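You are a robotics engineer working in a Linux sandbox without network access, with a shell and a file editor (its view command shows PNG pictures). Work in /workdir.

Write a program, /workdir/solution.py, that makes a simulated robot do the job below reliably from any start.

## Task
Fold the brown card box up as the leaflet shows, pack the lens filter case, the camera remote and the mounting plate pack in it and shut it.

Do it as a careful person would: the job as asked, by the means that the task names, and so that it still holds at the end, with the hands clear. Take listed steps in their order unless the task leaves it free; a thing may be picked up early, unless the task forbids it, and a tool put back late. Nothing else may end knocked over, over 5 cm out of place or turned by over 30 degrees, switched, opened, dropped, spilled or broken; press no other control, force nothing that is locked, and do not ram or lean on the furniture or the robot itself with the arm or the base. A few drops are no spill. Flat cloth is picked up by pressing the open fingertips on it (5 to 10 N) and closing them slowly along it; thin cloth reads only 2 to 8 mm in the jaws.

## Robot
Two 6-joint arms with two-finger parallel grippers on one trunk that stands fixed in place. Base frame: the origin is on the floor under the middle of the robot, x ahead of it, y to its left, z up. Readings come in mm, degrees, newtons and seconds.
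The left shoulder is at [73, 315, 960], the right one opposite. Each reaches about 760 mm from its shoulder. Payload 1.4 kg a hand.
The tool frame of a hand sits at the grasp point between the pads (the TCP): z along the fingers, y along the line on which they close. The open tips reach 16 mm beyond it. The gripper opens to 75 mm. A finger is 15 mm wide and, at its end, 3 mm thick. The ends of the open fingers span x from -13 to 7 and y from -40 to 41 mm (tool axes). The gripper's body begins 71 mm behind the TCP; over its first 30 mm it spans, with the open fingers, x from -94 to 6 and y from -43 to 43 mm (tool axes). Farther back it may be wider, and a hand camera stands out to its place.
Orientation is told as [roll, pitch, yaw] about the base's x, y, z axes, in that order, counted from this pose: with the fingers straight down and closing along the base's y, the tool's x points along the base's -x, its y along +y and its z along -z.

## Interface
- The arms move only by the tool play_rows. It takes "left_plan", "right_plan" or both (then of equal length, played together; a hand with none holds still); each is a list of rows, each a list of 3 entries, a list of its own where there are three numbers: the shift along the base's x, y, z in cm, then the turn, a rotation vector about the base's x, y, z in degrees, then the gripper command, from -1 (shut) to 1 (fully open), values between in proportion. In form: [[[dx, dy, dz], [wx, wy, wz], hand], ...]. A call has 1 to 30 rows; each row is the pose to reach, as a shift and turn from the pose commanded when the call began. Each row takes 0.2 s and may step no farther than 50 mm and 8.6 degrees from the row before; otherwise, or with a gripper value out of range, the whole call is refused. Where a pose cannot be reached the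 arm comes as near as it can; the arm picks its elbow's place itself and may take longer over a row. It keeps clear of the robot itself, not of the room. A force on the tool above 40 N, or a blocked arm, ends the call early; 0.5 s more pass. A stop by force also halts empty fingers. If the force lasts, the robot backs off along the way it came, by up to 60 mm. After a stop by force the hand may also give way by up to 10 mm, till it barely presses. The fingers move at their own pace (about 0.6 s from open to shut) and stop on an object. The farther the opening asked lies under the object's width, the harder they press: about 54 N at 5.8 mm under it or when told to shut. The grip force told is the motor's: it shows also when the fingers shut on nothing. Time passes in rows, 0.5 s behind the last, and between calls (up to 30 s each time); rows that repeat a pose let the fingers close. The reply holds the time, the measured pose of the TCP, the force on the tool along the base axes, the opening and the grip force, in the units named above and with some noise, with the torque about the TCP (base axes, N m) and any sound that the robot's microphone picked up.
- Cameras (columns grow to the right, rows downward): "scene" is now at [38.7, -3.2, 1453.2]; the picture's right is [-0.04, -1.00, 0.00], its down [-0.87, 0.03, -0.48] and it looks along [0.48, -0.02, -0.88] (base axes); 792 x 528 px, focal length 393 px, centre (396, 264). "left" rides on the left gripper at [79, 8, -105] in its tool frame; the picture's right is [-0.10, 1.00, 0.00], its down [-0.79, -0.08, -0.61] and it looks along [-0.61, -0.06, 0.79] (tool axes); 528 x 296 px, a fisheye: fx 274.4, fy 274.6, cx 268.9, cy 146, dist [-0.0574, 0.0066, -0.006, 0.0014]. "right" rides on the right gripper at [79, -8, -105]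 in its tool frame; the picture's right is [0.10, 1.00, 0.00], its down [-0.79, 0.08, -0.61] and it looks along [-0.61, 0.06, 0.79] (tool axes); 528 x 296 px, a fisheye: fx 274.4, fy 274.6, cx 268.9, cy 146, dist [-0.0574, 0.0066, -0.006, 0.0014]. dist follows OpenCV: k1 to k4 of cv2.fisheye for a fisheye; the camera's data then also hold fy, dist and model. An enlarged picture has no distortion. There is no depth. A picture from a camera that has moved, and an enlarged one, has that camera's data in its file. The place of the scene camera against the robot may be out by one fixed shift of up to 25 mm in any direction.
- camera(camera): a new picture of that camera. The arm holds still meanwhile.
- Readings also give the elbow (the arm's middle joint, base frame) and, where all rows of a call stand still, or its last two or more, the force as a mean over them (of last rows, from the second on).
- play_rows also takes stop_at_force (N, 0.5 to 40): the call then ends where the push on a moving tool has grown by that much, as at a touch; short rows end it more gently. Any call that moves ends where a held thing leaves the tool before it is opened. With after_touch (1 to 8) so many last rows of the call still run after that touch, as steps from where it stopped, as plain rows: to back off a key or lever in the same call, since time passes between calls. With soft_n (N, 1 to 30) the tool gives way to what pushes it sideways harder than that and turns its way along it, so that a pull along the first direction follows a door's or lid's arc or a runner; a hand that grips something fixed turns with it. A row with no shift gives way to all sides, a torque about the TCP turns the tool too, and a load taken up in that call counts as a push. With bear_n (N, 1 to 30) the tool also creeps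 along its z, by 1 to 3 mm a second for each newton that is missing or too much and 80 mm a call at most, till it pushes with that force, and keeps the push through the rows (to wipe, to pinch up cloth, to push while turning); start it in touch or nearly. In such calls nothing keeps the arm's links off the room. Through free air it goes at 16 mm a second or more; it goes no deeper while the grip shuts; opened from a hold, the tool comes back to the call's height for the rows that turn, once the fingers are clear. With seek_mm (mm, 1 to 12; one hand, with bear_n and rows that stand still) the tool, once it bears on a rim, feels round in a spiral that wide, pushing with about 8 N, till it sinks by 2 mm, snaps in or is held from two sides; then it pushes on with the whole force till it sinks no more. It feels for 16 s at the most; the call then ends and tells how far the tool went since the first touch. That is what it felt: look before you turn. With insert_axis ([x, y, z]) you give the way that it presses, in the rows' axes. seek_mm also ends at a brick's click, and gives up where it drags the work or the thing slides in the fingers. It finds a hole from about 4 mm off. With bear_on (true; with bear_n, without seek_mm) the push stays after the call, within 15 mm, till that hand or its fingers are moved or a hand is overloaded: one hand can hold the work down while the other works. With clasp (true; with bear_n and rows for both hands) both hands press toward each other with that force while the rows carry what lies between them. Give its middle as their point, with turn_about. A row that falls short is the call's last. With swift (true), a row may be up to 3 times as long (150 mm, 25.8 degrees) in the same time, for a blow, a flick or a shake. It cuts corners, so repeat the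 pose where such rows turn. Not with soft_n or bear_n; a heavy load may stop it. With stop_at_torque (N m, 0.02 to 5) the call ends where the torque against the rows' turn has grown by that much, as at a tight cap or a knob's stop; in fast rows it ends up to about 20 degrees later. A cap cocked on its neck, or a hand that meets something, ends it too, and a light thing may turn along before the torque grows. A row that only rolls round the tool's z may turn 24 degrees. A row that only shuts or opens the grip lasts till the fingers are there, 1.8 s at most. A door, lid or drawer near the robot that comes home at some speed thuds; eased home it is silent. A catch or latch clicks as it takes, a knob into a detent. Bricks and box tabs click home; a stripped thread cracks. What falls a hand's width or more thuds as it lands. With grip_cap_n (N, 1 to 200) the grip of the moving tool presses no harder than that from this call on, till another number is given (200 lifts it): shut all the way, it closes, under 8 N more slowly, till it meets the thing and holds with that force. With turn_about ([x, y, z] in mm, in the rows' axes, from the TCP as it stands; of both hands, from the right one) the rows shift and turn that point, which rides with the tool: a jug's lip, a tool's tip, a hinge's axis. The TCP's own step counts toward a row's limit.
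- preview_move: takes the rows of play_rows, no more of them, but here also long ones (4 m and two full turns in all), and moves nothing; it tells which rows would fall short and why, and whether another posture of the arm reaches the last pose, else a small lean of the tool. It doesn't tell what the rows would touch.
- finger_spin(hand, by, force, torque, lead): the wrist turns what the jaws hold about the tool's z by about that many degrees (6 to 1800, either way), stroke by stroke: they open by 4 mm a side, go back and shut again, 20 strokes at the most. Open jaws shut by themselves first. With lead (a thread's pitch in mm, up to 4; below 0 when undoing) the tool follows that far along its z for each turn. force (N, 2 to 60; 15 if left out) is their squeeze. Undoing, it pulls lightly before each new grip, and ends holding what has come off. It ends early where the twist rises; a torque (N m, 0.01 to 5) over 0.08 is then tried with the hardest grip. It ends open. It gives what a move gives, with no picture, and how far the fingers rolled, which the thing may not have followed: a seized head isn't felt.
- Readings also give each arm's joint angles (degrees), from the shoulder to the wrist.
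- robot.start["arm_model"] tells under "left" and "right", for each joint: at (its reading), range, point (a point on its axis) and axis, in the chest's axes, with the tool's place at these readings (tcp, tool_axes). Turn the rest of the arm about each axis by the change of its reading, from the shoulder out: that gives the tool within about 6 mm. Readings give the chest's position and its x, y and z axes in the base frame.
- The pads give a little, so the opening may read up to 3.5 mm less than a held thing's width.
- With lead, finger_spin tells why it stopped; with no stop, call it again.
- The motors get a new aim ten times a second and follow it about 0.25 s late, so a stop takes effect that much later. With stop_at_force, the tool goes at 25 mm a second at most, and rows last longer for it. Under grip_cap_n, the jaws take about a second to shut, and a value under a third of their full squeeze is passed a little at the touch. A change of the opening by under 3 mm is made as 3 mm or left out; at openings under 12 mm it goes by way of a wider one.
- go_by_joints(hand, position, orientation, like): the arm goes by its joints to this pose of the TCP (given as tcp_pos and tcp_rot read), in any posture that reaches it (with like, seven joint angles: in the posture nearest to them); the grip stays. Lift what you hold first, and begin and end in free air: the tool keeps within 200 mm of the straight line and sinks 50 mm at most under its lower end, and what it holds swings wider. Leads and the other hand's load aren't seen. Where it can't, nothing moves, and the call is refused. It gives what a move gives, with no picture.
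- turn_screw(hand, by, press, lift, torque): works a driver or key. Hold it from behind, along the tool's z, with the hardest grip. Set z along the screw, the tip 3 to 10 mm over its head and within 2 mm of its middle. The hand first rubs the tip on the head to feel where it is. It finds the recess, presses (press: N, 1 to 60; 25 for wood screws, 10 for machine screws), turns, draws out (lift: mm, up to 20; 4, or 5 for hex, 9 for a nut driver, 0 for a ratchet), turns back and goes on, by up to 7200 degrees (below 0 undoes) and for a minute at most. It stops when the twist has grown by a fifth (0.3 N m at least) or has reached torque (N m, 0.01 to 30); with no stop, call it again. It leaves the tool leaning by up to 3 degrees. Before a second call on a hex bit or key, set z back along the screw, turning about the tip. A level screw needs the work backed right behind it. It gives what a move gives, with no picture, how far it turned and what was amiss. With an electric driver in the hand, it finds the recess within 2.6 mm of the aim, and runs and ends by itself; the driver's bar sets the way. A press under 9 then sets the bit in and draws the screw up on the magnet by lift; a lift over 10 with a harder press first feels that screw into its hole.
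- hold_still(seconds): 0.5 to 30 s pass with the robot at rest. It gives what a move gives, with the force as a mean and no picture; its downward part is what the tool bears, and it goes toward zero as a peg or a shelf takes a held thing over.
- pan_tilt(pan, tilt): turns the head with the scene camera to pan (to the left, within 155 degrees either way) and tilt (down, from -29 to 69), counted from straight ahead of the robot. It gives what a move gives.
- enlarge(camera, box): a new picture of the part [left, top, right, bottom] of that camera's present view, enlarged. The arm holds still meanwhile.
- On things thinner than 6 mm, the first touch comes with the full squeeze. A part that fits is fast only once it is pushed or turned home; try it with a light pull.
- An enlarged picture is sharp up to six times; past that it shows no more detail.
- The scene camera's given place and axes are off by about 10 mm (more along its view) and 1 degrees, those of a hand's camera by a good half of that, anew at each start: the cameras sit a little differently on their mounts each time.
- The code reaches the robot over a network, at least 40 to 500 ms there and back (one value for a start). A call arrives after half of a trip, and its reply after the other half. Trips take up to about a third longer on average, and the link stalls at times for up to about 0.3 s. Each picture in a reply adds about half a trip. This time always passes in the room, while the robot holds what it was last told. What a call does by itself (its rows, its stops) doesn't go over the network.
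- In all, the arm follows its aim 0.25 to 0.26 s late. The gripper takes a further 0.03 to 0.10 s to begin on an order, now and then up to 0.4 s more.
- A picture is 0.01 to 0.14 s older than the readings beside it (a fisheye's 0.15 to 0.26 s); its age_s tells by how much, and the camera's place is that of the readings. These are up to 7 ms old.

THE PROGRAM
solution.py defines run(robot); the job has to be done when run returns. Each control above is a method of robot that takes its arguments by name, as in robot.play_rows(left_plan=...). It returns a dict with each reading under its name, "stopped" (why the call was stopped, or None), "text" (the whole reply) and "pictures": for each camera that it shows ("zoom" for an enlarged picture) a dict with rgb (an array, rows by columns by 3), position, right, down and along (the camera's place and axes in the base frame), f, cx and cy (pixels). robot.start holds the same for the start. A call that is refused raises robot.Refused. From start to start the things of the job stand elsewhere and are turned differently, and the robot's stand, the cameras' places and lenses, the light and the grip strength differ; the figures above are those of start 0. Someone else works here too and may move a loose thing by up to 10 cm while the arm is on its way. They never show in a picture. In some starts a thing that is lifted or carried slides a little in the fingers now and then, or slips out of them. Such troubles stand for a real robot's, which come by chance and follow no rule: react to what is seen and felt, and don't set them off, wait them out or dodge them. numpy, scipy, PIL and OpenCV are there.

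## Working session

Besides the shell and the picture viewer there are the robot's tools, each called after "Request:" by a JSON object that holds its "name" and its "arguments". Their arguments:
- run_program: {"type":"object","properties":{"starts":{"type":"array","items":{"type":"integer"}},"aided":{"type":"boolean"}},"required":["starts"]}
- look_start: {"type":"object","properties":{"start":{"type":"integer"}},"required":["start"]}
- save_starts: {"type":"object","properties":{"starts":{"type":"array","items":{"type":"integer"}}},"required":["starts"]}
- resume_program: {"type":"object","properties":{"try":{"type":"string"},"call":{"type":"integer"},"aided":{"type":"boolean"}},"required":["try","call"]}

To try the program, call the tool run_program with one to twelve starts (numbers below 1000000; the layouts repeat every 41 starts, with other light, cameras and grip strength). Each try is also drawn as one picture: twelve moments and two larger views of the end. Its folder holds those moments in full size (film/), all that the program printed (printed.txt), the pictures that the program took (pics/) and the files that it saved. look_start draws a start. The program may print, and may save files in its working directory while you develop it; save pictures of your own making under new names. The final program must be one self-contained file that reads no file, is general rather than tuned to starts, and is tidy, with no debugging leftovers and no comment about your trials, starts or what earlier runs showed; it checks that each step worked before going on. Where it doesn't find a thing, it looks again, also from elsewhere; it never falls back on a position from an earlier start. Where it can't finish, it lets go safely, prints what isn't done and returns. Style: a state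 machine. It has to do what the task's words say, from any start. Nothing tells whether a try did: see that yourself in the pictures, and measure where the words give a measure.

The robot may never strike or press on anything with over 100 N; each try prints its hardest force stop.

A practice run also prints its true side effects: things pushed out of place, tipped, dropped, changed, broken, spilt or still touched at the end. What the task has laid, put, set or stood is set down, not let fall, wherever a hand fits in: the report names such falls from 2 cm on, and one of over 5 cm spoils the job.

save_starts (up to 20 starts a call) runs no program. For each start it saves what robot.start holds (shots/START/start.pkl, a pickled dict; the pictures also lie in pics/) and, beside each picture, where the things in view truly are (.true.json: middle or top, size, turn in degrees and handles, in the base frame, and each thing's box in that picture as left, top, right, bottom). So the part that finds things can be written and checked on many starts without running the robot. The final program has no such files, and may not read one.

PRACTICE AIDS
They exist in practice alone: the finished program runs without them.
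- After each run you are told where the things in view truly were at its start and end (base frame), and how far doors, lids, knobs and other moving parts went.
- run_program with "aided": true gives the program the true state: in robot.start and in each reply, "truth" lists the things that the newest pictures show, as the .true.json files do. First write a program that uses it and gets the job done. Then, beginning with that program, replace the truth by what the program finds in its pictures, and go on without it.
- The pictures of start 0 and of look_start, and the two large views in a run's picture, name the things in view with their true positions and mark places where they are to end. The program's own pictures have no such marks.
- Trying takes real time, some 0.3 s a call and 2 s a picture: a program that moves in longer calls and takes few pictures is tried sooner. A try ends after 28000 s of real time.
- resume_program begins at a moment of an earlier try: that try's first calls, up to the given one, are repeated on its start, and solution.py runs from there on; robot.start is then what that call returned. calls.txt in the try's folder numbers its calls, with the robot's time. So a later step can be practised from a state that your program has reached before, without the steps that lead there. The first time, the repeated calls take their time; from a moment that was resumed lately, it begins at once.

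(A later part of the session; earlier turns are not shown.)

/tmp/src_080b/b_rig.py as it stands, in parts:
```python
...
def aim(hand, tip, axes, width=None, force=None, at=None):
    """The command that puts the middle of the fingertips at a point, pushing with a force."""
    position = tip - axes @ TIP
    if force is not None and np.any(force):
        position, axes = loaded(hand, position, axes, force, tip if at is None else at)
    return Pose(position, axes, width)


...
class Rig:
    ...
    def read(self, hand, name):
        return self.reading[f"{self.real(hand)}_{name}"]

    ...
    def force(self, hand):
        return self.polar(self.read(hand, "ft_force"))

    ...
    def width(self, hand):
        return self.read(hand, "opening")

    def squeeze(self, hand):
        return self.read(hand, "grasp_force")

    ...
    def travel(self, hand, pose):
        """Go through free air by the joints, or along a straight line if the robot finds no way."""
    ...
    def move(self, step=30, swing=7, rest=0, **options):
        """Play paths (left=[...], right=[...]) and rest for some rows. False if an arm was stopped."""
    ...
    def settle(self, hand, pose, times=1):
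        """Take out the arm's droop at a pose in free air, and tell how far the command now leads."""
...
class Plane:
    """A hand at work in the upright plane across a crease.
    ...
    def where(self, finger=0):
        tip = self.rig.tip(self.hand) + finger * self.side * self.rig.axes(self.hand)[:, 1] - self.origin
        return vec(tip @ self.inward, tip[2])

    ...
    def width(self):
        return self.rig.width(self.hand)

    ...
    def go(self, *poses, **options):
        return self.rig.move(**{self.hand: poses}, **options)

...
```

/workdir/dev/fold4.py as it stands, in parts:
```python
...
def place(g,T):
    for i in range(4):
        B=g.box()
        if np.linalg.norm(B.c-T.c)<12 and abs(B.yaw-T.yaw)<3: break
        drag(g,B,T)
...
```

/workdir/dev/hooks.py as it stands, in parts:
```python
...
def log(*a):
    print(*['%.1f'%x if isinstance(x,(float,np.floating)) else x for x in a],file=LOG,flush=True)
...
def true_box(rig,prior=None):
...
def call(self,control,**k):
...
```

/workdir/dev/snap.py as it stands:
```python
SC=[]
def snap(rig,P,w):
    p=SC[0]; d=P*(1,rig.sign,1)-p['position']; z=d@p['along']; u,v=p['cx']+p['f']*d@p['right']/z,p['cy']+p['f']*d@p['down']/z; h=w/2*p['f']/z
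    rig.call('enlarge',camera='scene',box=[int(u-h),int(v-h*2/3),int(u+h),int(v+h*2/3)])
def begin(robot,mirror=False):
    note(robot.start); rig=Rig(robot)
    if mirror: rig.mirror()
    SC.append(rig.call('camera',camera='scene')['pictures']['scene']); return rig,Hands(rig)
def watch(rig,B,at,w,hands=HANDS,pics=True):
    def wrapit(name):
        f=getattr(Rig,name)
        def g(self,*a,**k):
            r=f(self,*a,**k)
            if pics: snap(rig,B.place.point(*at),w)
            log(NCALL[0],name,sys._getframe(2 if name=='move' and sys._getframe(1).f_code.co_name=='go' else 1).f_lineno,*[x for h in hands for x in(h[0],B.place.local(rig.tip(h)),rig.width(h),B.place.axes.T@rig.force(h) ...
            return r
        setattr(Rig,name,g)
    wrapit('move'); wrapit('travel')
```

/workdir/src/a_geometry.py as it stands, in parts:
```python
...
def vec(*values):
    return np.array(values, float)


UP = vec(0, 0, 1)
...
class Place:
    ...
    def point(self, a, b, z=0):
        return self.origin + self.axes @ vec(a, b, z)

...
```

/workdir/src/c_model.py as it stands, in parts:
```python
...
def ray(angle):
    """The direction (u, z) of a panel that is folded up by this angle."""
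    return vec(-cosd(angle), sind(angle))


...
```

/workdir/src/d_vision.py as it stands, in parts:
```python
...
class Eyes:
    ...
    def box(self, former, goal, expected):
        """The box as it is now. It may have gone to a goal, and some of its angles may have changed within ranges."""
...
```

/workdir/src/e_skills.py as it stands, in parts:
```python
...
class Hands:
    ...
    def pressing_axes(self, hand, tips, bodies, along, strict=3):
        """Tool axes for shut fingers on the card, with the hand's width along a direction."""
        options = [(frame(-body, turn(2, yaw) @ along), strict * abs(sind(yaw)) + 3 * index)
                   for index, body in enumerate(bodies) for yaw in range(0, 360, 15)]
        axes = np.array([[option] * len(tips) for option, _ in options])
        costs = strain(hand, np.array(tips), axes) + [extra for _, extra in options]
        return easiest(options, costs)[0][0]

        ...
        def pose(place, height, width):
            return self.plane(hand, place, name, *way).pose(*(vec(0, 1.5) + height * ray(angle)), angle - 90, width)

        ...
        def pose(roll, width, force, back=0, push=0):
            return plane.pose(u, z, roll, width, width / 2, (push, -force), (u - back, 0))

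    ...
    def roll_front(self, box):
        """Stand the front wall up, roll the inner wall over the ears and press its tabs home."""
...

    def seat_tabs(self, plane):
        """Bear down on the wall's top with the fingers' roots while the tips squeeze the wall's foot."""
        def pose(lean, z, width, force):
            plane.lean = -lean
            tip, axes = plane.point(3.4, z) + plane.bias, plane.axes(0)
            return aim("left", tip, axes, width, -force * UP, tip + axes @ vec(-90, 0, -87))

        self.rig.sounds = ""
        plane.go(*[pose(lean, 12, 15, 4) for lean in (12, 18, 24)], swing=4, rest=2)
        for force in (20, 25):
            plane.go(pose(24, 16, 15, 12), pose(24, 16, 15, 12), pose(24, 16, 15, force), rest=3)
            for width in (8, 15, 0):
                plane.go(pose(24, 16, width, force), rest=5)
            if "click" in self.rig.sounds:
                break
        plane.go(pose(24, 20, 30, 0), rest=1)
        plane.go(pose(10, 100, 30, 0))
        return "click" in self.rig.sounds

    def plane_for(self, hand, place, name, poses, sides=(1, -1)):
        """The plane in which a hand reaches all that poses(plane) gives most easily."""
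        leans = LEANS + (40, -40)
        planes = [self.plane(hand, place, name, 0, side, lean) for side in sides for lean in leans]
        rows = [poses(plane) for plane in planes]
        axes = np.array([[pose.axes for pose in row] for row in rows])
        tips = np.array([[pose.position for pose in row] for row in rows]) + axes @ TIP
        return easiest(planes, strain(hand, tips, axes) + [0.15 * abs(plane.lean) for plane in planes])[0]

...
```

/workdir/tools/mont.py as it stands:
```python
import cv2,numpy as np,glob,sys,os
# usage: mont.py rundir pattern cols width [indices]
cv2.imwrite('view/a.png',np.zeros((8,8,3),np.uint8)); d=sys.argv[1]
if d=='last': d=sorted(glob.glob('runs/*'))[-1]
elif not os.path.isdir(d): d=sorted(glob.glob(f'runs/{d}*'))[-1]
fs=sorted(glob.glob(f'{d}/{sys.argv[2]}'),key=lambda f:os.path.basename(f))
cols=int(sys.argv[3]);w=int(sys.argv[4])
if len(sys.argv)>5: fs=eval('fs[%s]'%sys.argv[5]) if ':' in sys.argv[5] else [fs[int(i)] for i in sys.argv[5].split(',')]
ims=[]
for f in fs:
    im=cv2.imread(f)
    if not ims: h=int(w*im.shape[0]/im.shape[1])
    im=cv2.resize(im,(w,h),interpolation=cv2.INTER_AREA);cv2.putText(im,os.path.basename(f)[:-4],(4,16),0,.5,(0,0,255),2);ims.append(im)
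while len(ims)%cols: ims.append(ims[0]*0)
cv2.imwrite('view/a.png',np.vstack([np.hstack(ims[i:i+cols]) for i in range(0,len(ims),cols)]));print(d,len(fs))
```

```bash
cd /workdir && cat > dev/x1.py <<'E'
def experiment(job):
    rig=job.rig; H=job.hands; box=job.box
    SC.append(rig.call('camera',camera='scene')['pictures']['scene'])
    plane=H.plane('left',box.place,'front',0,side=-1)
    rig.travel('left',plane.pose(5,110,0,0))
    plane.go(plane.pose(5,100,0,0),rest=3)
    watch(rig,job.box,(0,85,40),260,hands=('left',))
    # fingers' width across the wall
    tip=plane.point(4,62)
    axes=H.pressing_axes('left',[tip],[UP],plane.inward,25)
    rig.travel('left',aim('left',tip+40*UP,axes,0))
    rig.move(left=[aim('left',tip+15*UP,axes,0)],rest=1)
    lead=rig.settle('left',aim('left',tip+15*UP,axes,0))
    for f in (2,5,10,15,20,25,30):
        rig.move(left=[aim('left',tip+lead,axes,0,-f*UP)],step=10,rest=3)
    rig.move(left=[aim('left',tip+40*UP,axes,0)],step=10,rest=1)
E
tools/resume.py 083_start14 361 front dev/snap.py dev/x1.py
```

```text
(no output)
```

Request:
{"name": "resume_program", "arguments": {"try": "083_start14", "call": 361, "aided": true}}

```text
start 14: the program ran to its end; ended at 503 s after 28 calls; force stops 0; side effects: none; picture: runs/085_start14/film.png
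truly, at the start (base frame, mm): brown card box middle [355.0, 134.0, 741.0], turned -170.0 degrees; lens filter case middle [676.0, 185.0, 748.0], turned 150.0 degrees; brown card box inside top [356.0, 132.0, 743.0], turned -170.0 degrees; camera remote middle [378.0, 469.0, 748.0], turned -31.0 degrees; mounting plate pack middle [622.0, -454.0, 748.0], turned -9.0 degrees; brown card box right back ear middle [257.0, -4.0, 741.0], turned to 0.0 degrees (shut 90.0, open 0.0); brown card box front wall middle [334.0, 253.0, 741.0], turned to -0.0 degrees (shut 90.0, open 0.0); brown card box right lid wing middle [290.0, -123.0, 741.0], turned to 0.0 degrees (shut 90.0, open 0.0); brown card box wall top middle [328.0, 285.0, 741.0], turned to -0.0 degrees (shut 90.0, open 0.0); brown card box back wall middle [377.0, 14.0, 741.0], turned to -0.0 degrees (shut 90.0, open 0.0); brown card box inner wall middle [322.0, 317.0, 741.0], turned to -0.0 degrees (shut 90.0, open 0.0); brown card box right front ear middle [215.0, 228.0, 741.0], turned to -0.0 degrees (shut 90.0, open 0.0); brown card box lid middle [397.0, -100.0, 741.0], turned to 0.0 degrees (shut 90.0, open 0.0); brown card box left front ear middle [453.0, 271.0, 741.0], turned to -0.0 degrees (shut 90.0, open 0.0); brown card box right side middle [236.0, 112.0, 741.0], turned to 0.0 degrees (shut 90.0, open 0.0); brown card box left side middle [474.0, 155.0, 741.0], turned to 0.0 degrees (shut 90.0, open 0.0)
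truly, at the end (base frame, mm): brown card box middle [393.0, 145.0, 742.0], turned -168.0 degrees; lens filter case middle [676.0, 185.0, 748.0], turned 150.0 degrees; brown card box inside top [393.0, 143.0, 743.0], turned -168.0 degrees; camera remote middle [378.0, 469.0, 748.0], turned -31.0 degrees; mounting plate pack middle [622.0, -454.0, 748.0], turned -9.0 degrees; brown card box wall top middle [375.0, 231.0, 801.0], turned to 82.3 degrees (shut 90.0, open 0.0); brown card box inner wall middle [376.0, 228.0, 772.0], turned to 96.9 degrees (shut 90.0, open 0.0); brown card box front wall middle [374.0, 235.0, 771.0], turned to 89.6 degrees (shut 90.0, open 0.0); brown card box right front ear middle [314.0, 219.0, 772.0], turned to 89.6 degrees (shut 90.0, open 0.0); brown card box right side middle [303.0, 126.0, 771.0], turned to 89.0 degrees (shut 90.0, open 0.0); brown card box left side middle [483.0, 163.0, 771.0], turned to 89.0 degrees (shut 90.0, open 0.0); brown card box right back ear middle [350.0, 44.0, 772.0], turned to 86.6 degrees (shut 90.0, open 0.0); brown card box left back ear middle [473.0, 69.0, 772.0], turned to 85.9 degrees (shut 90.0, open 0.0); brown card box back wall middle [418.0, 26.0, 742.0], turned to -0.0 degrees (shut 90.0, open 0.0); brown card box lid middle [441.0, -88.0, 741.0], turned to 0.0 degrees (shut 90.0, open 0.0); brown card box right lid wing middle [334.0, -114.0, 742.0], turned to 0.2 degrees (shut 90.0, open 0.0)
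truly, parts that move: brown card box right back ear turns from 90 (shut) to 0 (open) degrees: 0 at the start, 0 to 86.6 on the way, 86.6 at the end; brown card box front wall turns from 90 (shut) to 0 (open) degrees: -0 at the start, -0 to 92 on the way, 89.6 at the end; brown card box right lid wing turns from 90 (shut) to 0 (open) degrees: 0 at the start, 0 to 0.2 on the way, 0.2 at the end; brown card box wall top turns from 90 (shut) to 0 (open) degrees: -0 at the start, -0.6 to 82.7 on the way, 82.3 at the end; brown card box back wall turns from 90 (shut) to 0 (open) degrees: -0 at the start, -0.1 to 0.1 on the way, -0 at the end; brown card box inner wall turns from 90 (shut) to 0 (open) degrees: -0 at the start, -0 to 124.1 on the way, 96.9 at the end; brown card box right front ear turns from 90 (shut) to 0 (open) degrees: -0 at the start, -0 to 99.8 on the way, 89.6 at the end; brown card box lid turns from 90 (shut) to 0 (open) degrees: 0 at the start, -0.1 to 0 on the way, 0 at the end
```

```bash
cd /workdir; tools/L 14; python3 tools/mont.py last 'pics/*zoom*.png' 4 400
```

```text
runs/085_start14
369 travel 2266 l [  0.7  87.6 100.8] 0.0 [ 2.5 -0.9 -0.4] [20, 21, 0, 108, 50, 92, -58] (394,145,12) f=88 nf=90 c1=90 c2=71 c3=108
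371 move 2267 l [ 0.5 87.3 79.6] 0.0 [ 1.2 -0.5  0.3] [20, 22, 0, 112, 45, 92, -58] (394,145,12) f=88 nf=90 c1=90 c2=71 c3=108
373 move 431 l [-0.  87.9 76.1] 0.0 [ 0.2 -0.1  0.9] [20, 22, 0, 112, 44, 92, -58] (394,145,12) f=88 nf=90 c1=90 c2=71 c3=108
375 move 2270 l [-1.1 87.7 62.2] 0.0 [ 0.5 -0.5  4.5] [20, 24, 0, 113, 41, 92, -58] (394,145,12) f=88 nf=90 c1=90 c2=71 c3=108
377 move 2270 l [-1.4 87.4 61.7] 0.0 [0.2 0.4 5.4] [20, 24, 0, 113, 41, 92, -58] (394,145,12) f=88 nf=90 c1=90 c2=71 c3=108
379 move 2270 l [-1.7 87.2 61.2] 0.0 [-0.2  1.8 10.4] [20, 24, 0, 113, 41, 91, -58] (394,145,12) f=88 nf=90 c1=90 c2=72 c3=107
381 move 2270 l [-1.8 87.1 60.2] 0.0 [-0.6 -0.4 14.1] [20, 24, 0, 114, 41, 91, -58] (394,145,12) f=89 nf=90 c1=90 c2=76 c3=103
  ! 382 g experiment heard: click, click
383 move 2270 l [-2.1 86.7 59.2] 0.0 [-0.9  0.7 19.3] [20, 25, 0, 114, 41, 91, -58] (394,145,12) f=89 nf=90 c1=90 c2=80 c3=99
385 move 2270 l [-2.2 86.4 58.7] 0.0 [-1.2  0.6 23.8] [20, 25, 0, 114, 41, 91, -58] (394,145,12) f=89 nf=90 c1=90 c2=80 c3=99
387 move 2270 l [-4.3 87.7 57. ] 0.0 [ 0.1  0.5 25.6] [20, 25, 0, 114, 41, 91, -58] (394,145,12) f=89 nf=90 c1=90 c2=83 c3=97
389 move 2271 l [-2.  88.2 98.5] 0.0 [0.  0.6 0.4] [20, 20, 0, 110, 50, 92, -58] (393,145,12) f=89 nf=90 c1=90 c2=82 c3=97
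end 389 clock 503.1 (393,145,12) n=89 f=89 nf=90 ff=90 fb=86 nb=87 c1=90 c2=82 c3=97 case [285.1 -19.7] z0 t0 remote [ 52.7 320. ] z0 t0 pack [  99.5 -633.5] z0 t0
runs/085_start14 12
```

```bash
cd /workdir && cat > dev/x1.py <<'E'
def experiment(job):
    rig=job.rig
    SC.append(rig.call('camera',camera='scene')['pictures']['scene'])
    watch(rig,job.box,(0,85,40),260,hands=('left',))
    job.hands.roll_front(job.box)
E
tools/resume.py 083_start22 329 front dev/snap.py dev/x1.py
```

```text
(no output)
```

Request:
{"name": "resume_program", "arguments": {"try": "083_start22", "call": 329, "aided": true}}

```text
start 22: the program ran to its end; ended at 464 s after 48 calls; force stops 2, the hardest at 46 N; side effects: none; picture: runs/086_start22/film.png
truly, at the start (base frame, mm): brown card box middle [472.0, 70.0, 741.0], turned -173.0 degrees; lens filter case middle [618.0, 372.0, 748.0], turned 60.0 degrees; brown card box inside top [472.0, 68.0, 743.0], turned -173.0 degrees; camera remote middle [661.0, 276.0, 748.0], turned -17.0 degrees; mounting plate pack middle [418.0, -402.0, 748.0], turned -171.0 degrees; brown card box right back ear middle [367.0, -62.0, 741.0], turned to 0.0 degrees (shut 90.0, open 0.0); brown card box right side middle [351.0, 54.0, 741.0], turned to -0.0 degrees (shut 90.0, open 0.0); brown card box right lid wing middle [393.0, -183.0, 741.0], turned to 0.0 degrees (shut 90.0, open 0.0); brown card box right front ear middle [337.0, 171.0, 741.0], turned to -0.0 degrees (shut 90.0, open 0.0); brown card box back wall middle [487.0, -51.0, 741.0], turned to -0.0 degrees (shut 90.0, open 0.0); brown card box front wall middle [456.0, 190.0, 741.0], turned to -0.0 degrees (shut 90.0, open 0.0); brown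 card box wall top middle [452.0, 223.0, 741.0], turned to -0.0 degrees (shut 90.0, open 0.0); brown card box inner wall middle [448.0, 255.0, 741.0], turned to -0.0 degrees (shut 90.0, open 0.0); brown card box lid middle [502.0, -166.0, 741.0], turned to 0.0 degrees (shut 90.0, open 0.0); brown card box lid flap middle [516.0, -276.0, 741.0], turned to 0.0 degrees (shut 90.0, open 0.0); brown card box left back ear middle [607.0, -31.0, 741.0], turned to 0.0 degrees (shut 90.0, open 0.0)
truly, at the end (base frame, mm): brown card box middle [400.0, 119.0, 741.0], turned -174.0 degrees; lens filter case middle [618.0, 372.0, 748.0], turned 60.0 degrees; brown card box inside top [400.0, 117.0, 743.0], turned -174.0 degrees; camera remote middle [545.0, 445.0, 748.0], turned -71.0 degrees; mounting plate pack middle [418.0, -402.0, 748.0], turned -171.0 degrees; brown card box inner wall middle [388.0, 219.0, 805.0], turned to 71.7 degrees (shut 90.0, open 0.0); brown card box right front ear middle [322.0, 200.0, 776.0], turned to 87.0 degrees (shut 90.0, open 0.0); brown card box wall top middle [385.0, 246.0, 791.0], turned to 36.4 degrees (shut 90.0, open 0.0); brown card box front wall middle [387.0, 228.0, 765.0], turned to 51.6 degrees (shut 90.0, open 0.0); brown card box right side middle [303.0, 108.0, 771.0], turned to 79.5 degrees (shut 90.0, open 0.0); brown card box left front ear middle [456.0, 215.0, 775.0], turned to 87.3 degrees (shut 90.0, open 0.0); brown card box left side middle [495.0, 130.0, 771.0], turned to 81.3 degrees (shut 90.0, open 0.0); brown card box left back ear middle [476.0, 37.0, 775.0], turned to 85.8 degrees (shut 90.0, open 0.0); brown card box right back ear middle [342.0, 21.0, 776.0], turned to 85.1 degrees (shut 90.0, open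 0.0); brown card box back wall middle [413.0, -2.0, 741.0], turned to -0.0 degrees (shut 90.0, open 0.0); brown card box lid middle [426.0, -117.0, 741.0], turned to 0.0 degrees (shut 90.0, open 0.0)
truly, parts that move: brown card box right back ear turns from 90 (shut) to 0 (open) degrees: 0 at the start, -1.7 to 147.5 on the way, 85.1 at the end; brown card box right side turns from 90 (shut) to 0 (open) degrees: -0 at the start, -0 to 135.7 on the way, 79.5 at the end; brown card box right lid wing turns from 90 (shut) to 0 (open) degrees: 0 at the start, 0 to 0.2 on the way, 0.2 at the end; brown card box right front ear turns from 90 (shut) to 0 (open) degrees: -0 at the start, -1.7 to 150.1 on the way, 87 at the end; brown card box back wall turns from 90 (shut) to 0 (open) degrees: -0 at the start, -1 to 3.5 on the way, -0 at the end; brown card box front wall turns from 90 (shut) to 0 (open) degrees: -0 at the start, -0.2 to 91.2 on the way, 51.6 at the end; brown card box wall top turns from 90 (shut) to 0 (open) degrees: -0 at the start, -0.4 to 71.5 on the way, 36.4 at the end; brown card box inner wall turns from 90 (shut) to 0 (open) degrees: -0 at the start, -0.2 to 122.7 on the way, 71.7 at the end
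```

```bash
cd /workdir; tools/L 22 | sed 's/ nf=.*c1/ c1/'; python3 tools/mont.py last 'pics/*zoom*.png' 4 400 7:23
```

```text
runs/086_start22
335 travel 1301 l [-71.2 375.7 241.7] 29.4 [ 0.5 -0.   0.1] [-35, 4, 0, 95, 78, 90, -37] (406,115,10) n=79 nf=88 ff=88 fb=86 c3=45
337 move 1302 l [-71.2 375.8 241.7] 29.4 [ 0.7 -0.5 -0.9] [-35, 4, 0, 95, 78, 90, -37] (406,115,10) n=79 nf=88 ff=88 fb=86 c3=45
339 move 1304 l [-71.1 375.9 241.8] 29.4 [-0.2  0.2 -0.5] [-35, 4, 0, 95, 78, 90, -37] (406,115,10) n=79 nf=88 ff=88 fb=86 c3=45
341 travel 1511 l [-37.2 172.9 120.4] 29.4 [1.3 1.2 1.5] [-14, 13, 0, 120, 46, 60, -4] (406,115,10) n=79 nf=88 ff=88 fb=86 c3=45
343 move 1512 l [-41.4 180.6  66.6] 72.0 [-2.2 -0.1  0.6] [-30, 47, 0, 110, 60, 29, -43] (406,115,10) n=79 nf=88 ff=88 fb=86 c3=45
345 move 431 l [-42.4 177.7  64.5] 72.0 [ 1.8  0.9 -1. ] [-30, 48, 0, 110, 59, 28, -43] (406,115,10) n=79 nf=88 ff=88 fb=86 c3=45
347 move 1518 l [-43.2  63.6  48.6] 61.0 [-0.1  4.1  5.4] [7, 22, 0, 126, 20, 64, 20] (406,115,10) n=79 c1=91 c2=10 c3=83
349 move 1519 l [-43.6  67.7  42.2] 50.2 [ 0.2  4.1 25.6] [15, 25, 0, 118, 31, 80, 26] (406,115,10) f=80 fb=86 c1=90 c2=5 c3=104
351 move 1521 l [-43.4  67.9  38.7] 47.7 [-0.5  4.  24.5] [19, 28, 0, 114, 35, 87, 29] (406,115,10) f=81 fb=86 c1=90 c2=13 c3=104
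353 move 1522 l [-43.   75.6  37.8] 33.9 [-0.5  2.3 19.4] [18, 27, 0, 115, 35, 87, 28] (406,115,10) n=83 f=83 c1=90 c2=16 c3=114
355 move 1535 l [-44.8  82.7  38.3] 20.5 [ 3.3  1.6 13.3] [12, 49, 0, 88, 64, 78, 20] (406,115,10) n=85 f=85 c1=90 c2=32 c3=117
357 move 1537 l [-49.7  85.6  30.3] 15.7 [ 7.1  0.3 23.7] [12, 50, 0, 88, 64, 78, 21] (405,115,11) n=87 f=87 c1=90 c2=44 c3=121
359 move 1539 l [-49.8  88.3  28.7] 9.0 [ 7.1 -1.9 23.5] [12, 51, 0, 88, 64, 79, 20] (405,115,11) n=88 f=88 fb=86 c1=90 c2=56 c3=122
  ! 360 g go left hand out of reach, row 1 (row 1: the arm can't take that pose from this posture; short by 0.0 mm and 3.0 degrees)
361 move 1539 l [-48.1  86.8  34.8] 13.8 [-0.9  0.8 -0.1] [12, 50, 0, 88, 64, 78, 20] (405,115,11) n=87 f=87 fb=86 c1=90 c2=47 c3=121
  ! 362 g go stopped in row 3 (left hand): the force on the tool passed its limit at 46 N (the readings are from after the stop)
363 move 1539 l [-52.  90.  34.] 8.2 [-2.1  1.   3.3] [12, 49, 0, 89, 64, 79, 20] (403,117,11) n=88 f=88 fb=86 c1=90 c2=58 c3=122
365 move 1537 l [-53.9  91.4  22.8] 15.5 [-2.4  0.8 31.5] [12, 51, 0, 89, 63, 80, 20] (402,117,10) n=88 f=88 fb=86 c1=90 c2=72 c3=101
367 move 1539 l [-53.6  92.3  22.8] 11.4 [-2.7  0.7 31.6] [12, 51, 0, 89, 63, 80, 20] (402,117,10) n=88 f=88 fb=86 c1=90 c2=70 c3=105
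  ! 368 g go left hand out of reach, row 1 (row 1: the arm can't take that pose from this posture; short by 0.0 mm and 3.0 degrees)
369 move 1539 l [-50.5  90.3  32.1] 15.0 [-0.3 -0.3  5.3] [13, 50, 0, 88, 64, 80, 20] (402,117,10) n=88 f=88 c1=89 c2=65 c3=105
  ! 370 g go stopped in row 3 (left hand): the force on the tool passed its limit at 44 N (the readings are from after the stop)
371 move 1539 l [-51.9  91.4  32.4] 8.3 [ 0.4 -0.3  0.7] [12, 50, 0, 89, 64, 80, 20] (401,117,10) n=88 f=88 c1=90 c2=70 c3=110
373 move 1542 l [-49.1  87.6  30. ] 30.2 [-1.5  0.1  8.4] [13, 50, 0, 89, 63, 80, 22] (400,112,7) n=88 f=88 fb=86 c1=90 c2=65 c3=96
375 move 1543 l [-42.9  87.   89.4] 30.7 [ 1.4  0.1 -0.2] [15, 29, 0, 101, 56, 85, 25] (400,119,6) n=80 f=81 c1=52 c2=36 c3=72
377 move 1310 l [-43.1  87.   89.4] 30.7 [-0.1 -0.5  0.5] [15, 29, 0, 101, 56, 85, 25] (400,119,6) n=80 f=81 c1=52 c2=36 c3=72
333 roll_front -> False
end 377 clock 463.4 (400,119,6) n=80 f=81 c1=52 c2=36 c3=72 case [243.3 228.8] z0 t0 remote [178.3 309.1] z0 t0 pack [ -36.6 -520. ] z0 t0
runs/086_start22 16
```

View /workdir/view/a.png

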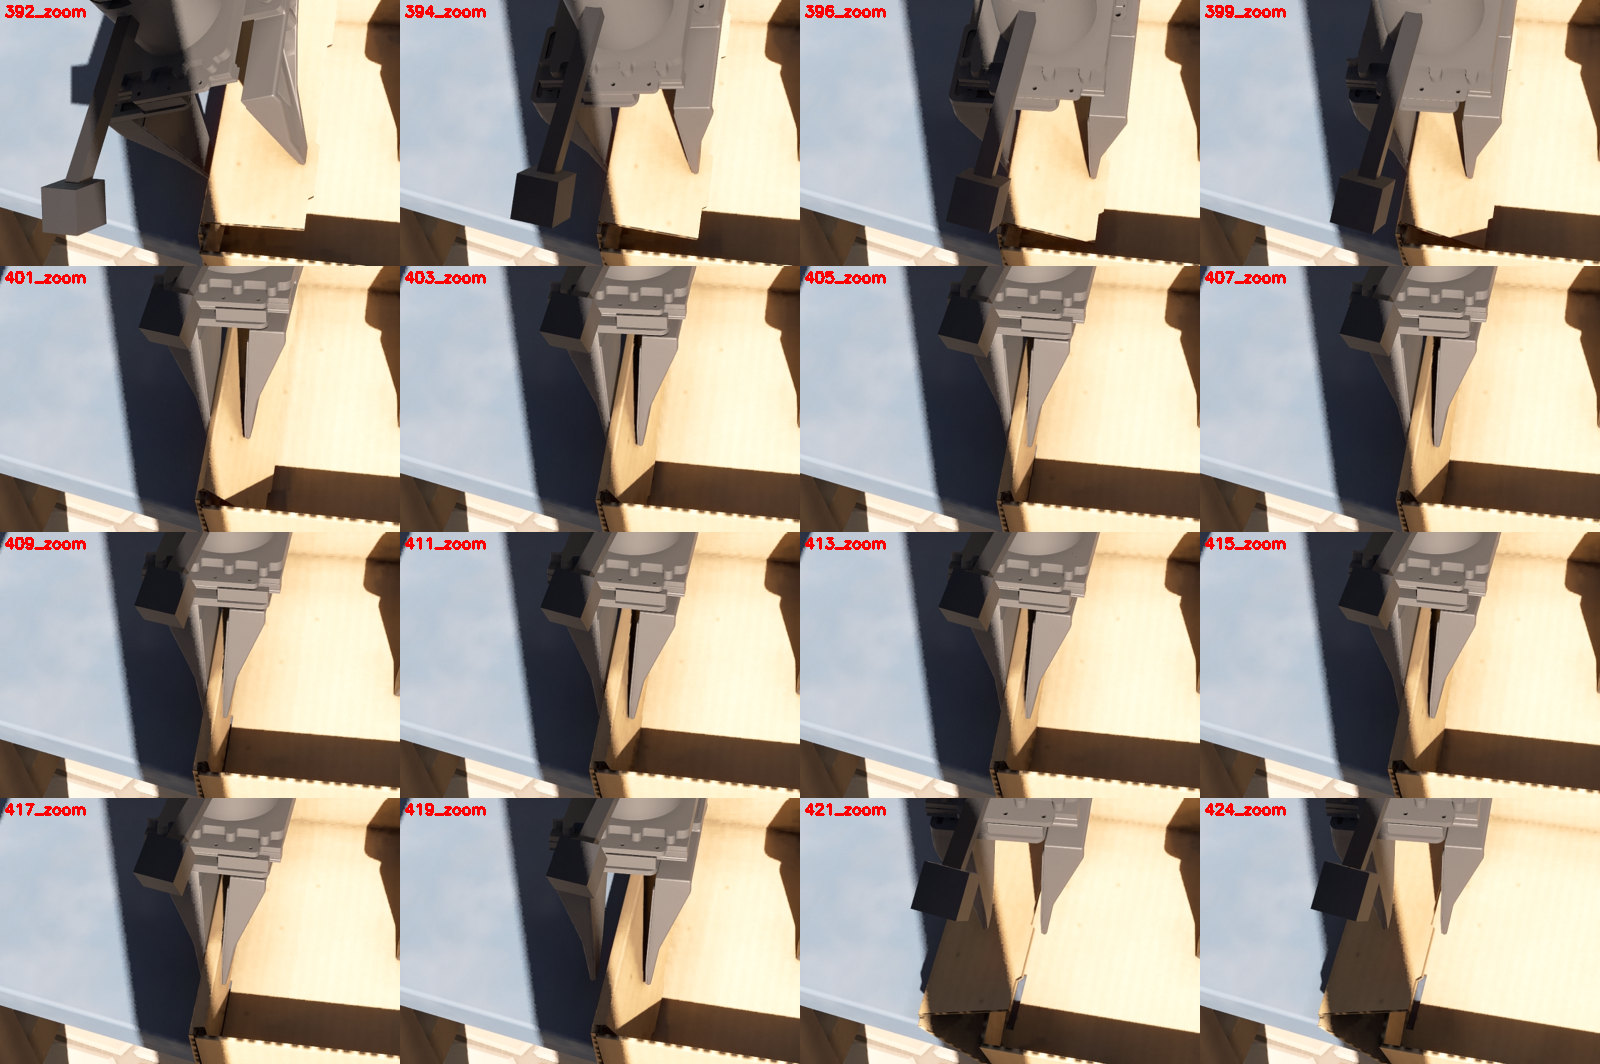

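```bash
cd /workdir && cp -r src /tmp/src_083 && python3 - <<'E'
import re
p='src/e_skills.py'; s=open(p).read()
a=s.index('    def seat_tabs'); b=s.index('    def plane_for')
s=s[:a]+'''    def seat_tabs(self, plane):
        """Bear down on the wall's top with the fingers' roots, once the tips have brought the tabs over their slots."""
        def pose(force, width, lean=24, z=16):
            plane.lean = -lean
            tip, axes = plane.point(3.4, z) + plane.bias, plane.axes(0)
            return aim("left", tip, axes, width, -force * UP, tip + axes @ vec(-90, 0, -87))

        def ramp(forces, width, **options):
            plane.go(*[pose(force, width) for force in forces], **options)

        self.rig.sounds = ""
        plane.go(*[pose(4, 15, lean, 12) for lean in (12, 18, 24)], swing=4, rest=2)
        for _ in range(3):
            ramp((8, 14, 20, 25), 15, rest=10)
            ramp((18, 12), 15, rest=1)
            ramp((12,), 0, rest=8, grip_cap_n=25)
            ramp((12, 12, 17, 22, 26), 0, rest=5, grip_cap_n=4)
            ramp((18, 10, 4), 0)
            if "click" in self.rig.sounds:
                break
            ramp((4,), 15, rest=2, grip_cap_n=200)
        plane.go(pose(0, 0, 24, 26), pose(0, 50, 24, 34), rest=1, grip_cap_n=200)
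        plane.go(pose(0, 75, 10, 110))
        return "click" in self.rig.sounds

'''+s[b:]
open(p,'w').write(s)
E
tools/resume.py 083_start22 329 front dev/snap.py dev/x1.py
```

```text
(no output)
```

Request:
{"name": "resume_program", "arguments": {"try": "083_start22", "call": 329, "aided": true}}

```text
start 22: the program ran to its end; ended at 459 s after 43 calls; force stops 0; side effects: none; picture: runs/087_start22/film.png
truly, at the start (base frame, mm): brown card box middle [472.0, 70.0, 741.0], turned -173.0 degrees; lens filter case middle [618.0, 372.0, 748.0], turned 60.0 degrees; brown card box inside top [472.0, 68.0, 743.0], turned -173.0 degrees; camera remote middle [661.0, 276.0, 748.0], turned -17.0 degrees; mounting plate pack middle [418.0, -402.0, 748.0], turned -171.0 degrees; brown card box right back ear middle [367.0, -62.0, 741.0], turned to 0.0 degrees (shut 90.0, open 0.0); brown card box right side middle [351.0, 54.0, 741.0], turned to -0.0 degrees (shut 90.0, open 0.0); brown card box right lid wing middle [393.0, -183.0, 741.0], turned to 0.0 degrees (shut 90.0, open 0.0); brown card box right front ear middle [337.0, 171.0, 741.0], turned to -0.0 degrees (shut 90.0, open 0.0); brown card box back wall middle [487.0, -51.0, 741.0], turned to -0.0 degrees (shut 90.0, open 0.0); brown card box front wall middle [456.0, 190.0, 741.0], turned to -0.0 degrees (shut 90.0, open 0.0); brown card box wall top middle [452.0, 223.0, 741.0], turned to -0.0 degrees (shut 90.0, open 0.0); brown card box inner wall middle [448.0, 255.0, 741.0], turned to -0.0 degrees (shut 90.0, open 0.0); brown card box lid middle [502.0, -166.0, 741.0], turned to 0.0 degrees (shut 90.0, open 0.0); brown card box lid flap middle [516.0, -276.0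, 741.0], turned to 0.0 degrees (shut 90.0, open 0.0); brown card box left back ear middle [607.0, -31.0, 741.0], turned to 0.0 degrees (shut 90.0, open 0.0)
truly, at the end (base frame, mm): brown card box middle [405.0, 115.0, 741.0], turned -170.0 degrees; lens filter case middle [618.0, 372.0, 748.0], turned 60.0 degrees; brown card box inside top [405.0, 114.0, 743.0], turned -170.0 degrees; camera remote middle [545.0, 445.0, 748.0], turned -71.0 degrees; mounting plate pack middle [418.0, -402.0, 748.0], turned -171.0 degrees; brown card box wall top middle [389.0, 202.0, 801.0], turned to 79.7 degrees (shut 90.0, open 0.0); brown card box right front ear middle [328.0, 191.0, 772.0], turned to 89.6 degrees (shut 90.0, open 0.0); brown card box inner wall middle [390.0, 199.0, 773.0], turned to 99.5 degrees (shut 90.0, open 0.0); brown card box front wall middle [389.0, 206.0, 771.0], turned to 89.6 degrees (shut 90.0, open 0.0); brown card box right side middle [314.0, 99.0, 771.0], turned to 88.9 degrees (shut 90.0, open 0.0); brown card box left front ear middle [451.0, 214.0, 772.0], turned to 89.6 degrees (shut 90.0, open 0.0); brown card box left side middle [496.0, 132.0, 771.0], turned to 88.9 degrees (shut 90.0, open 0.0); brown card box left back ear middle [483.0, 38.0, 772.0], turned to 85.9 degrees (shut 90.0, open 0.0); brown card box right back ear middle [359.0, 15.0, 772.0], turned to 85.1 degrees (shut 90.0, open 0.0); brown card box back wall middle [427.0, -4.0, 742.0], turned to 0.0 degrees (shut 90.0, open 0.0); brown card box lid middle [447.0, -118.0, 742.0], turned to -0.0 degrees (shut 90.0, open 0.0)
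truly, parts that move: brown card box right back ear turns from 90 (shut) to 0 (open) degrees: 0 at the start, 0 to 85.2 on the way, 85.1 at the end; brown card box right side turns from 90 (shut) to 0 (open) degrees: -0 at the start, -0 to 88.9 on the way, 88.9 at the end; brown card box right lid wing turns from 90 (shut) to 0 (open) degrees: 0 at the start, 0 to 0.2 on the way, 0.2 at the end; brown card box right front ear turns from 90 (shut) to 0 (open) degrees: -0 at the start, -0 to 97.3 on the way, 89.6 at the end; brown card box back wall turns from 90 (shut) to 0 (open) degrees: -0 at the start, -0 to 0.1 on the way, 0 at the end; brown card box front wall turns from 90 (shut) to 0 (open) degrees: -0 at the start, -0 to 91.6 on the way, 89.6 at the end; brown card box wall top turns from 90 (shut) to 0 (open) degrees: -0 at the start, -0 to 81.7 on the way, 79.7 at the end; brown card box inner wall turns from 90 (shut) to 0 (open) degrees: -0 at the start, -0 to 117.1 on the way, 99.5 at the end
```

```bash
cd /workdir; tools/L 22 | sed 's/ n=.*c1/ c1/' | tail -n +8
```

```text
347 move 1518 l [-43.4  63.1  49.3] 61.0 [-0.8  4.9  5.4] [8, 22, 0, 126, 20, 64, 20] (406,115,10) c1=92 c2=10 c3=82
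349 move 1519 l [-44.5  66.4  45.2] 51.4 [ 0.1  5.2 28.9] [15, 25, 0, 118, 32, 80, 26] (406,115,10) f=80 nf=94 ff=94 fb=86 c1=91 c2=5 c3=97
351 move 1521 l [-43.4  68.5  38.2] 47.0 [ 2.5  6.4 33. ] [19, 28, 0, 114, 36, 88, 30] (406,115,10) f=82 fb=86 c1=90 c2=9 c3=110
353 move 1522 l [-42.7  75.7  35.9] 33.9 [ 0.4  2.3 19.8] [18, 28, 0, 115, 34, 87, 28] (406,115,10) c1=90 c2=18 c3=114
355 move 1538 l [-45.6  82.3  35.9] 21.4 [ 0.8  1.9 13.4] [12, 49, 0, 88, 64, 78, 20] (406,115,10) c1=90 c2=33 c3=117
  ! 356 g go stopped in row 13 (left hand): the held thing left the tool
358 move 1535 l [-50.6  87.4  21.7] 14.7 [-2.3  2.3 28.9] [12, 51, 0, 89, 62, 80, 22] (405,115,10) c1=90 c2=72 c3=100
360 move 1535 l [-46.3  85.8  25.6] 14.6 [-1.4  1.8 20.9] [12, 50, 0, 89, 62, 80, 22] (405,115,10) c1=90 c2=72 c3=100
362 move 1535 l [-46.5  88.4  25.9] 8.8 [ 1.2  1.9 19.8] [13, 50, 0, 89, 62, 80, 20] (405,115,10) c1=90 c2=70 c3=110
  ! 363 g go heard: click, click
364 move 1535 l [-50.5  89.7  19.6] 9.4 [ 1.2  0.9 29.6] [13, 51, 0, 89, 62, 80, 20] (405,115,10) c1=90 c2=82 c3=99
366 move 1535 l [-46.2  88.3  25.8] 9.4 [ 4.5  0.1 11.7] [13, 50, 0, 89, 62, 80, 21] (405,115,10) c1=90 c2=82 c3=99
368 move 1548 l [-46.4  89.9  28.3] 49.9 [0.5 0.2 1.8] [13, 50, 0, 89, 63, 81, 22] (405,115,10) c1=90 c2=80 c3=99
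370 move 1549 l [-45.4  85.5  99.3] 74.9 [ 1.4 -1.2  0. ] [15, 28, 0, 100, 59, 85, 25] (405,115,10) c1=90 c2=80 c3=100
372 move 1310 l [-45.7  85.5  99.4] 74.9 [ 0.9 -1.3 -0.6] [15, 28, 0, 100, 59, 85, 25] (405,115,10) c1=90 c2=80 c3=100
333 roll_front -> True
end 372 clock 458.8 (405,115,10) c1=90 c2=80 c3=100 case [254.4 216.1] z0 t0 remote [195.2 300.7] z0 t0 pack [ -77.  -511.4] z0 t0
```

```bash
cd /workdir && cat > dev/x1.py <<'E'
def experiment(job):
    rig=job.rig; B=job.box
    SC.append(rig.call('camera',camera='scene')['pictures']['scene'])
    go=Plane.go
    def g(self,*poses,**k):
        r=True
        for i,p in enumerate(poses):
            kk=dict(k)
            if i<len(poses)-1: kk.pop('rest',None)
            r=go(self,p,**kk)
            snap(rig,B.place.point(0,85,40),260); w=self.width()
            T=true_box(rig,B); a=T.angles
            end=vec(0,1.5)+59*ray(a['front']); c3=end+6.8*ray(a['front']+a['top']); e=c3+57*ray(a['front']+a['top']+a['inner'])
            log(NCALL[0],sys._getframe(1).f_lineno,'out',self.where(-w/2),'in',self.where(w/2),'w',w,'cmd',p.width,'sq',rig.squeeze('left'),'F',vec(rig.force('left')@self.inward,rig.force('left')[2]),'c3 at',c3,'end',e,*[int(round(a[n])) for n in('near','far','near front ear','far front ear','front','top','inner')])
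        return r
    Plane.go=g
    job.hands.seat_tabs=lambda p:None
    job.hands.unhold=lambda p:None
    job.hands.roll_front(job.box)
E
tools/resume.py 083_start14 336 front dev/snap.py dev/x1.py
```

```text
(no output)
```

Request:
{"name": "resume_program", "arguments": {"try": "083_start14", "call": 336, "aided": true}}

```text
start 14: the program ran to its end; ended at 471 s after 50 calls; force stops 0; side effects: gear box is still touched; gear box front is still touched; gear box inner is still touched; picture: runs/088_start14/film.png
truly, at the start (base frame, mm): brown card box middle [355.0, 134.0, 741.0], turned -170.0 degrees; lens filter case middle [676.0, 185.0, 748.0], turned 150.0 degrees; brown card box inside top [356.0, 132.0, 743.0], turned -170.0 degrees; camera remote middle [378.0, 469.0, 748.0], turned -31.0 degrees; mounting plate pack middle [622.0, -454.0, 748.0], turned -9.0 degrees; brown card box right back ear middle [257.0, -4.0, 741.0], turned to 0.0 degrees (shut 90.0, open 0.0); brown card box front wall middle [334.0, 253.0, 741.0], turned to -0.0 degrees (shut 90.0, open 0.0); brown card box right lid wing middle [290.0, -123.0, 741.0], turned to 0.0 degrees (shut 90.0, open 0.0); brown card box wall top middle [328.0, 285.0, 741.0], turned to -0.0 degrees (shut 90.0, open 0.0); brown card box back wall middle [377.0, 14.0, 741.0], turned to -0.0 degrees (shut 90.0, open 0.0); brown card box inner wall middle [322.0, 317.0, 741.0], turned to -0.0 degrees (shut 90.0, open 0.0); brown card box right front ear middle [215.0, 228.0, 741.0], turned to -0.0 degrees (shut 90.0, open 0.0); brown card box lid middle [397.0, -100.0, 741.0], turned to 0.0 degrees (shut 90.0, open 0.0); brown card box left front ear middle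 [453.0, 271.0, 741.0], turned to -0.0 degrees (shut 90.0, open 0.0); brown card box right side middle [236.0, 112.0, 741.0], turned to 0.0 degrees (shut 90.0, open 0.0); brown card box left side middle [474.0, 155.0, 741.0], turned to 0.0 degrees (shut 90.0, open 0.0)
truly, at the end (base frame, mm): brown card box middle [394.0, 143.0, 741.0], turned -168.0 degrees; lens filter case middle [676.0, 185.0, 748.0], turned 150.0 degrees; brown card box inside top [394.0, 142.0, 743.0], turned -168.0 degrees; camera remote middle [378.0, 469.0, 748.0], turned -31.0 degrees; mounting plate pack middle [622.0, -454.0, 748.0], turned -9.0 degrees; brown card box right front ear middle [314.0, 217.0, 772.0], turned to 89.9 degrees (shut 90.0, open 0.0); brown card box inner wall middle [378.0, 223.0, 776.0], turned to 122.2 degrees (shut 90.0, open 0.0); brown card box front wall middle [376.0, 233.0, 771.0], turned to 90.4 degrees (shut 90.0, open 0.0); brown card box wall top middle [376.0, 230.0, 803.0], turned to 47.1 degrees (shut 90.0, open 0.0); brown card box right back ear middle [350.0, 43.0, 772.0], turned to 86.6 degrees (shut 90.0, open 0.0); brown card box right side middle [303.0, 125.0, 771.0], turned to 87.3 degrees (shut 90.0, open 0.0); brown card box left back ear middle [474.0, 68.0, 772.0], turned to 85.9 degrees (shut 90.0, open 0.0); brown card box left side middle [485.0, 162.0, 771.0], turned to 87.3 degrees (shut 90.0, open 0.0); brown card box back wall middle [418.0, 25.0, 742.0], turned to 0.0 degrees (shut 90.0, open 0.0); brown card box left front ear middle [439.0, 243.0, 772.0], turned to 89.9 degrees (shut 90.0, open 0.0); brown card box lid middle [441.0, -89.0, 742.0], turned to -0.0 degrees (shut 90.0, open 0.0)
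truly, parts that move: brown card box right back ear turns from 90 (shut) to 0 (open) degrees: 0 at the start, 0 to 86.6 on the way, 86.6 at the end; brown card box front wall turns from 90 (shut) to 0 (open) degrees: -0 at the start, -0 to 92.1 on the way, 90.4 at the end; brown card box right lid wing turns from 90 (shut) to 0 (open) degrees: 0 at the start, 0 to 0 on the way, 0 at the end; brown card box wall top turns from 90 (shut) to 0 (open) degrees: -0 at the start, -0 to 47.1 on the way, 47.1 at the end; brown card box back wall turns from 90 (shut) to 0 (open) degrees: -0 at the start, -0 to 0.1 on the way, 0 at the end; brown card box inner wall turns from 90 (shut) to 0 (open) degrees: -0 at the start, -0 to 122.3 on the way, 122.2 at the end; brown card box right front ear turns from 90 (shut) to 0 (open) degrees: -0 at the start, -0 to 99.9 on the way, 89.9 at the end; brown card box lid turns from 90 (shut) to 0 (open) degrees: 0 at the start, -0.1 to 0 on the way, -0 at the end
```

```bash
cd /workdir; tools/L 14 | sed 's/  */ /g';  python3 tools/mont.py last 'pics/*zoom*.png' 4 400 8:20
```

```text
runs/088_start14
346 1512 out [-110.3 100.1] in [-47.9 136. ] w 72.0 cmd 72.0 sq 0.1 F [-0.6 -0.7] c3 at [-45.8 48.7] end [-44.1 105.7] 79 75 88 88 46 1 45
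348 1512 out [-114.5 44.7] in [-87.1 111.2] w 72.0 cmd 72.0 sq 0.1 F [1.1 1.4] c3 at [-45.8 48.7] end [-44.1 105.7] 79 75 88 88 46 1 45
350 1512 out [-101.6 33. ] in [-74.3 99.6] w 72.0 cmd 72.0 sq 0.0 F [0.2 0.2] c3 at [-45.8 48.7] end [-44.1 105.7] 79 75 88 88 46 1 45
353 1518 out [-46.3 33.2] in [-20.2 100.3] w 72.0 cmd 72.0 sq 0.0 F [-1.7 -1.5] c3 at [-34. 57.8] end [-17.5 112.4] 79 75 88 88 59 2 46
355 1518 out [-16.4 33.3] in [ 9.8 100.3] w 72.0 cmd 72.0 sq 0.0 F [-2.3 -1.1] c3 at [-17.9 64.8] end [ 16.6 110.1] 79 75 88 88 74 3 51
357 1518 out [-1.6 31. ] in [24.7 98.2] w 72.2 cmd 72.0 sq 1.0 F [-4.4 -1.4] c3 at [-4.8 67.1] end [ 34. 108.9] 79 75 88 88 86 2 46
359 1518 out [-1.1 28.9] in [39.4 92.1] w 75.0 cmd 80.0 sq 0.0 F [-1.7 -1. ] c3 at [-1.4 67.3] end [47. 97.5] 79 75 89 89 88 4 56
361 1518 out [-2.5 29.1] in [47.5 85. ] w 75.0 cmd 75.6 sq 0.2 F [-2.8 0.1] c3 at [ 1.9 67.2] end [54.9 88.3] 79 75 94 94 91 5 62
363 1518 out [-1.3 33.3] in [52.6 77.8] w 69.9 cmd 69.9 sq 0.1 F [-3.5 3.8] c3 at [ 3. 67.2] end [58.6 79.7] 79 76 99 97 92 7 69
365 1518 out [ 0.7 36.2] in [55.5 72.9] w 65.9 cmd 65.6 sq 0.1 F [-3.5 5. ] c3 at [ 3.3 67.2] end [59.9 73.9] 79 76 100 98 92 8 73
367 1518 out [ 1.2 39.3] in [55.3 67.4] w 60.9 cmd 60.8 sq 0.4 F [-4.9 7.1] c3 at [ 3.3 67.1] end [60.3 68. ] 79 77 100 98 92 9 78
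369 1519 out [-0.2 42.7] in [51.7 61.5] w 55.2 cmd 55.4 sq 1.7 F [-4.7 16.7] c3 at [ 3.1 67.2] end [60. 63.6] 79 78 99 98 92 8 84
371 1519 out [-0.3 42.8] in [51. 57.9] w 53.5 cmd 52.4 sq 7.0 F [-6.7 26.6] c3 at [ 2.9 67.2] end [59.5 60.4] 79 79 98 98 92 8 87
373 1519 out [-0.8 42.5] in [49.6 51.5] w 51.2 cmd 49.4 sq 8.6 F [-6.4 31.7] c3 at [ 2.4 67.2] end [58.3 56.3] 80 80 97 96 91 7 93
375 1521 out [-0.5 44.8] in [48.4 46.9] w 48.9 cmd 47.0 sq 11.0 F [-4.9 31.3] c3 at [ 1.9 67.2] end [56.4 50.6] 81 81 95 94 91 6 100
 ! 376 go g stopped in row 1 (left hand): the held thing left the tool
378 1522 out [-0.3 28.8] in [38.1 29.2] w 38.4 cmd 37.5 sq 5.2 F [-1.9 18.5] c3 at [ 2.8 66.8] end [41.6 25.1] 84 84 91 91 90 21 116
380 1522 out [-0.6 26.2] in [31.7 26.3] w 32.3 cmd 31.5 sq 10.6 F [-1.7 14.2] c3 at [ 2.9 66.4] end [35.2 19.5] 85 85 90 90 90 30 116
382 1522 out [-0.7 23.5] in [25.8 23.4] w 26.5 cmd 25.5 sq 8.0 F [-0.2 11.5] c3 at [ 3.7 65.9] end [28.5 14.6] 86 86 90 90 90 38 117
384 1522 out [-0.7 18.8] in [19. 18.6] w 19.7 cmd 19.5 sq 4.9 F [-1. 7.8] c3 at [ 4.9 65.5] end [19.4 10.3] 87 87 90 90 90 43 122
386 1522 out [-0.5 16.6] in [16.1 16.5] w 16.6 cmd 15.5 sq 4.7 F [0.5 5.2] c3 at [ 5.4 65.1] end [15.7 9. ] 87 87 90 90 90 47 122
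340 roll_front
end 386 clock 470.6 (394,143,12) n=87 f=87 nf=90 ff=90 fb=86 nb=87 c1=90 c2=47 c3=122 case [284.6 -17.5] z0 t0 remote [ 52.1 322.2] z0 t0 pack [ 98.9 -631.4] z0 t0
runs/088_start14 12
```

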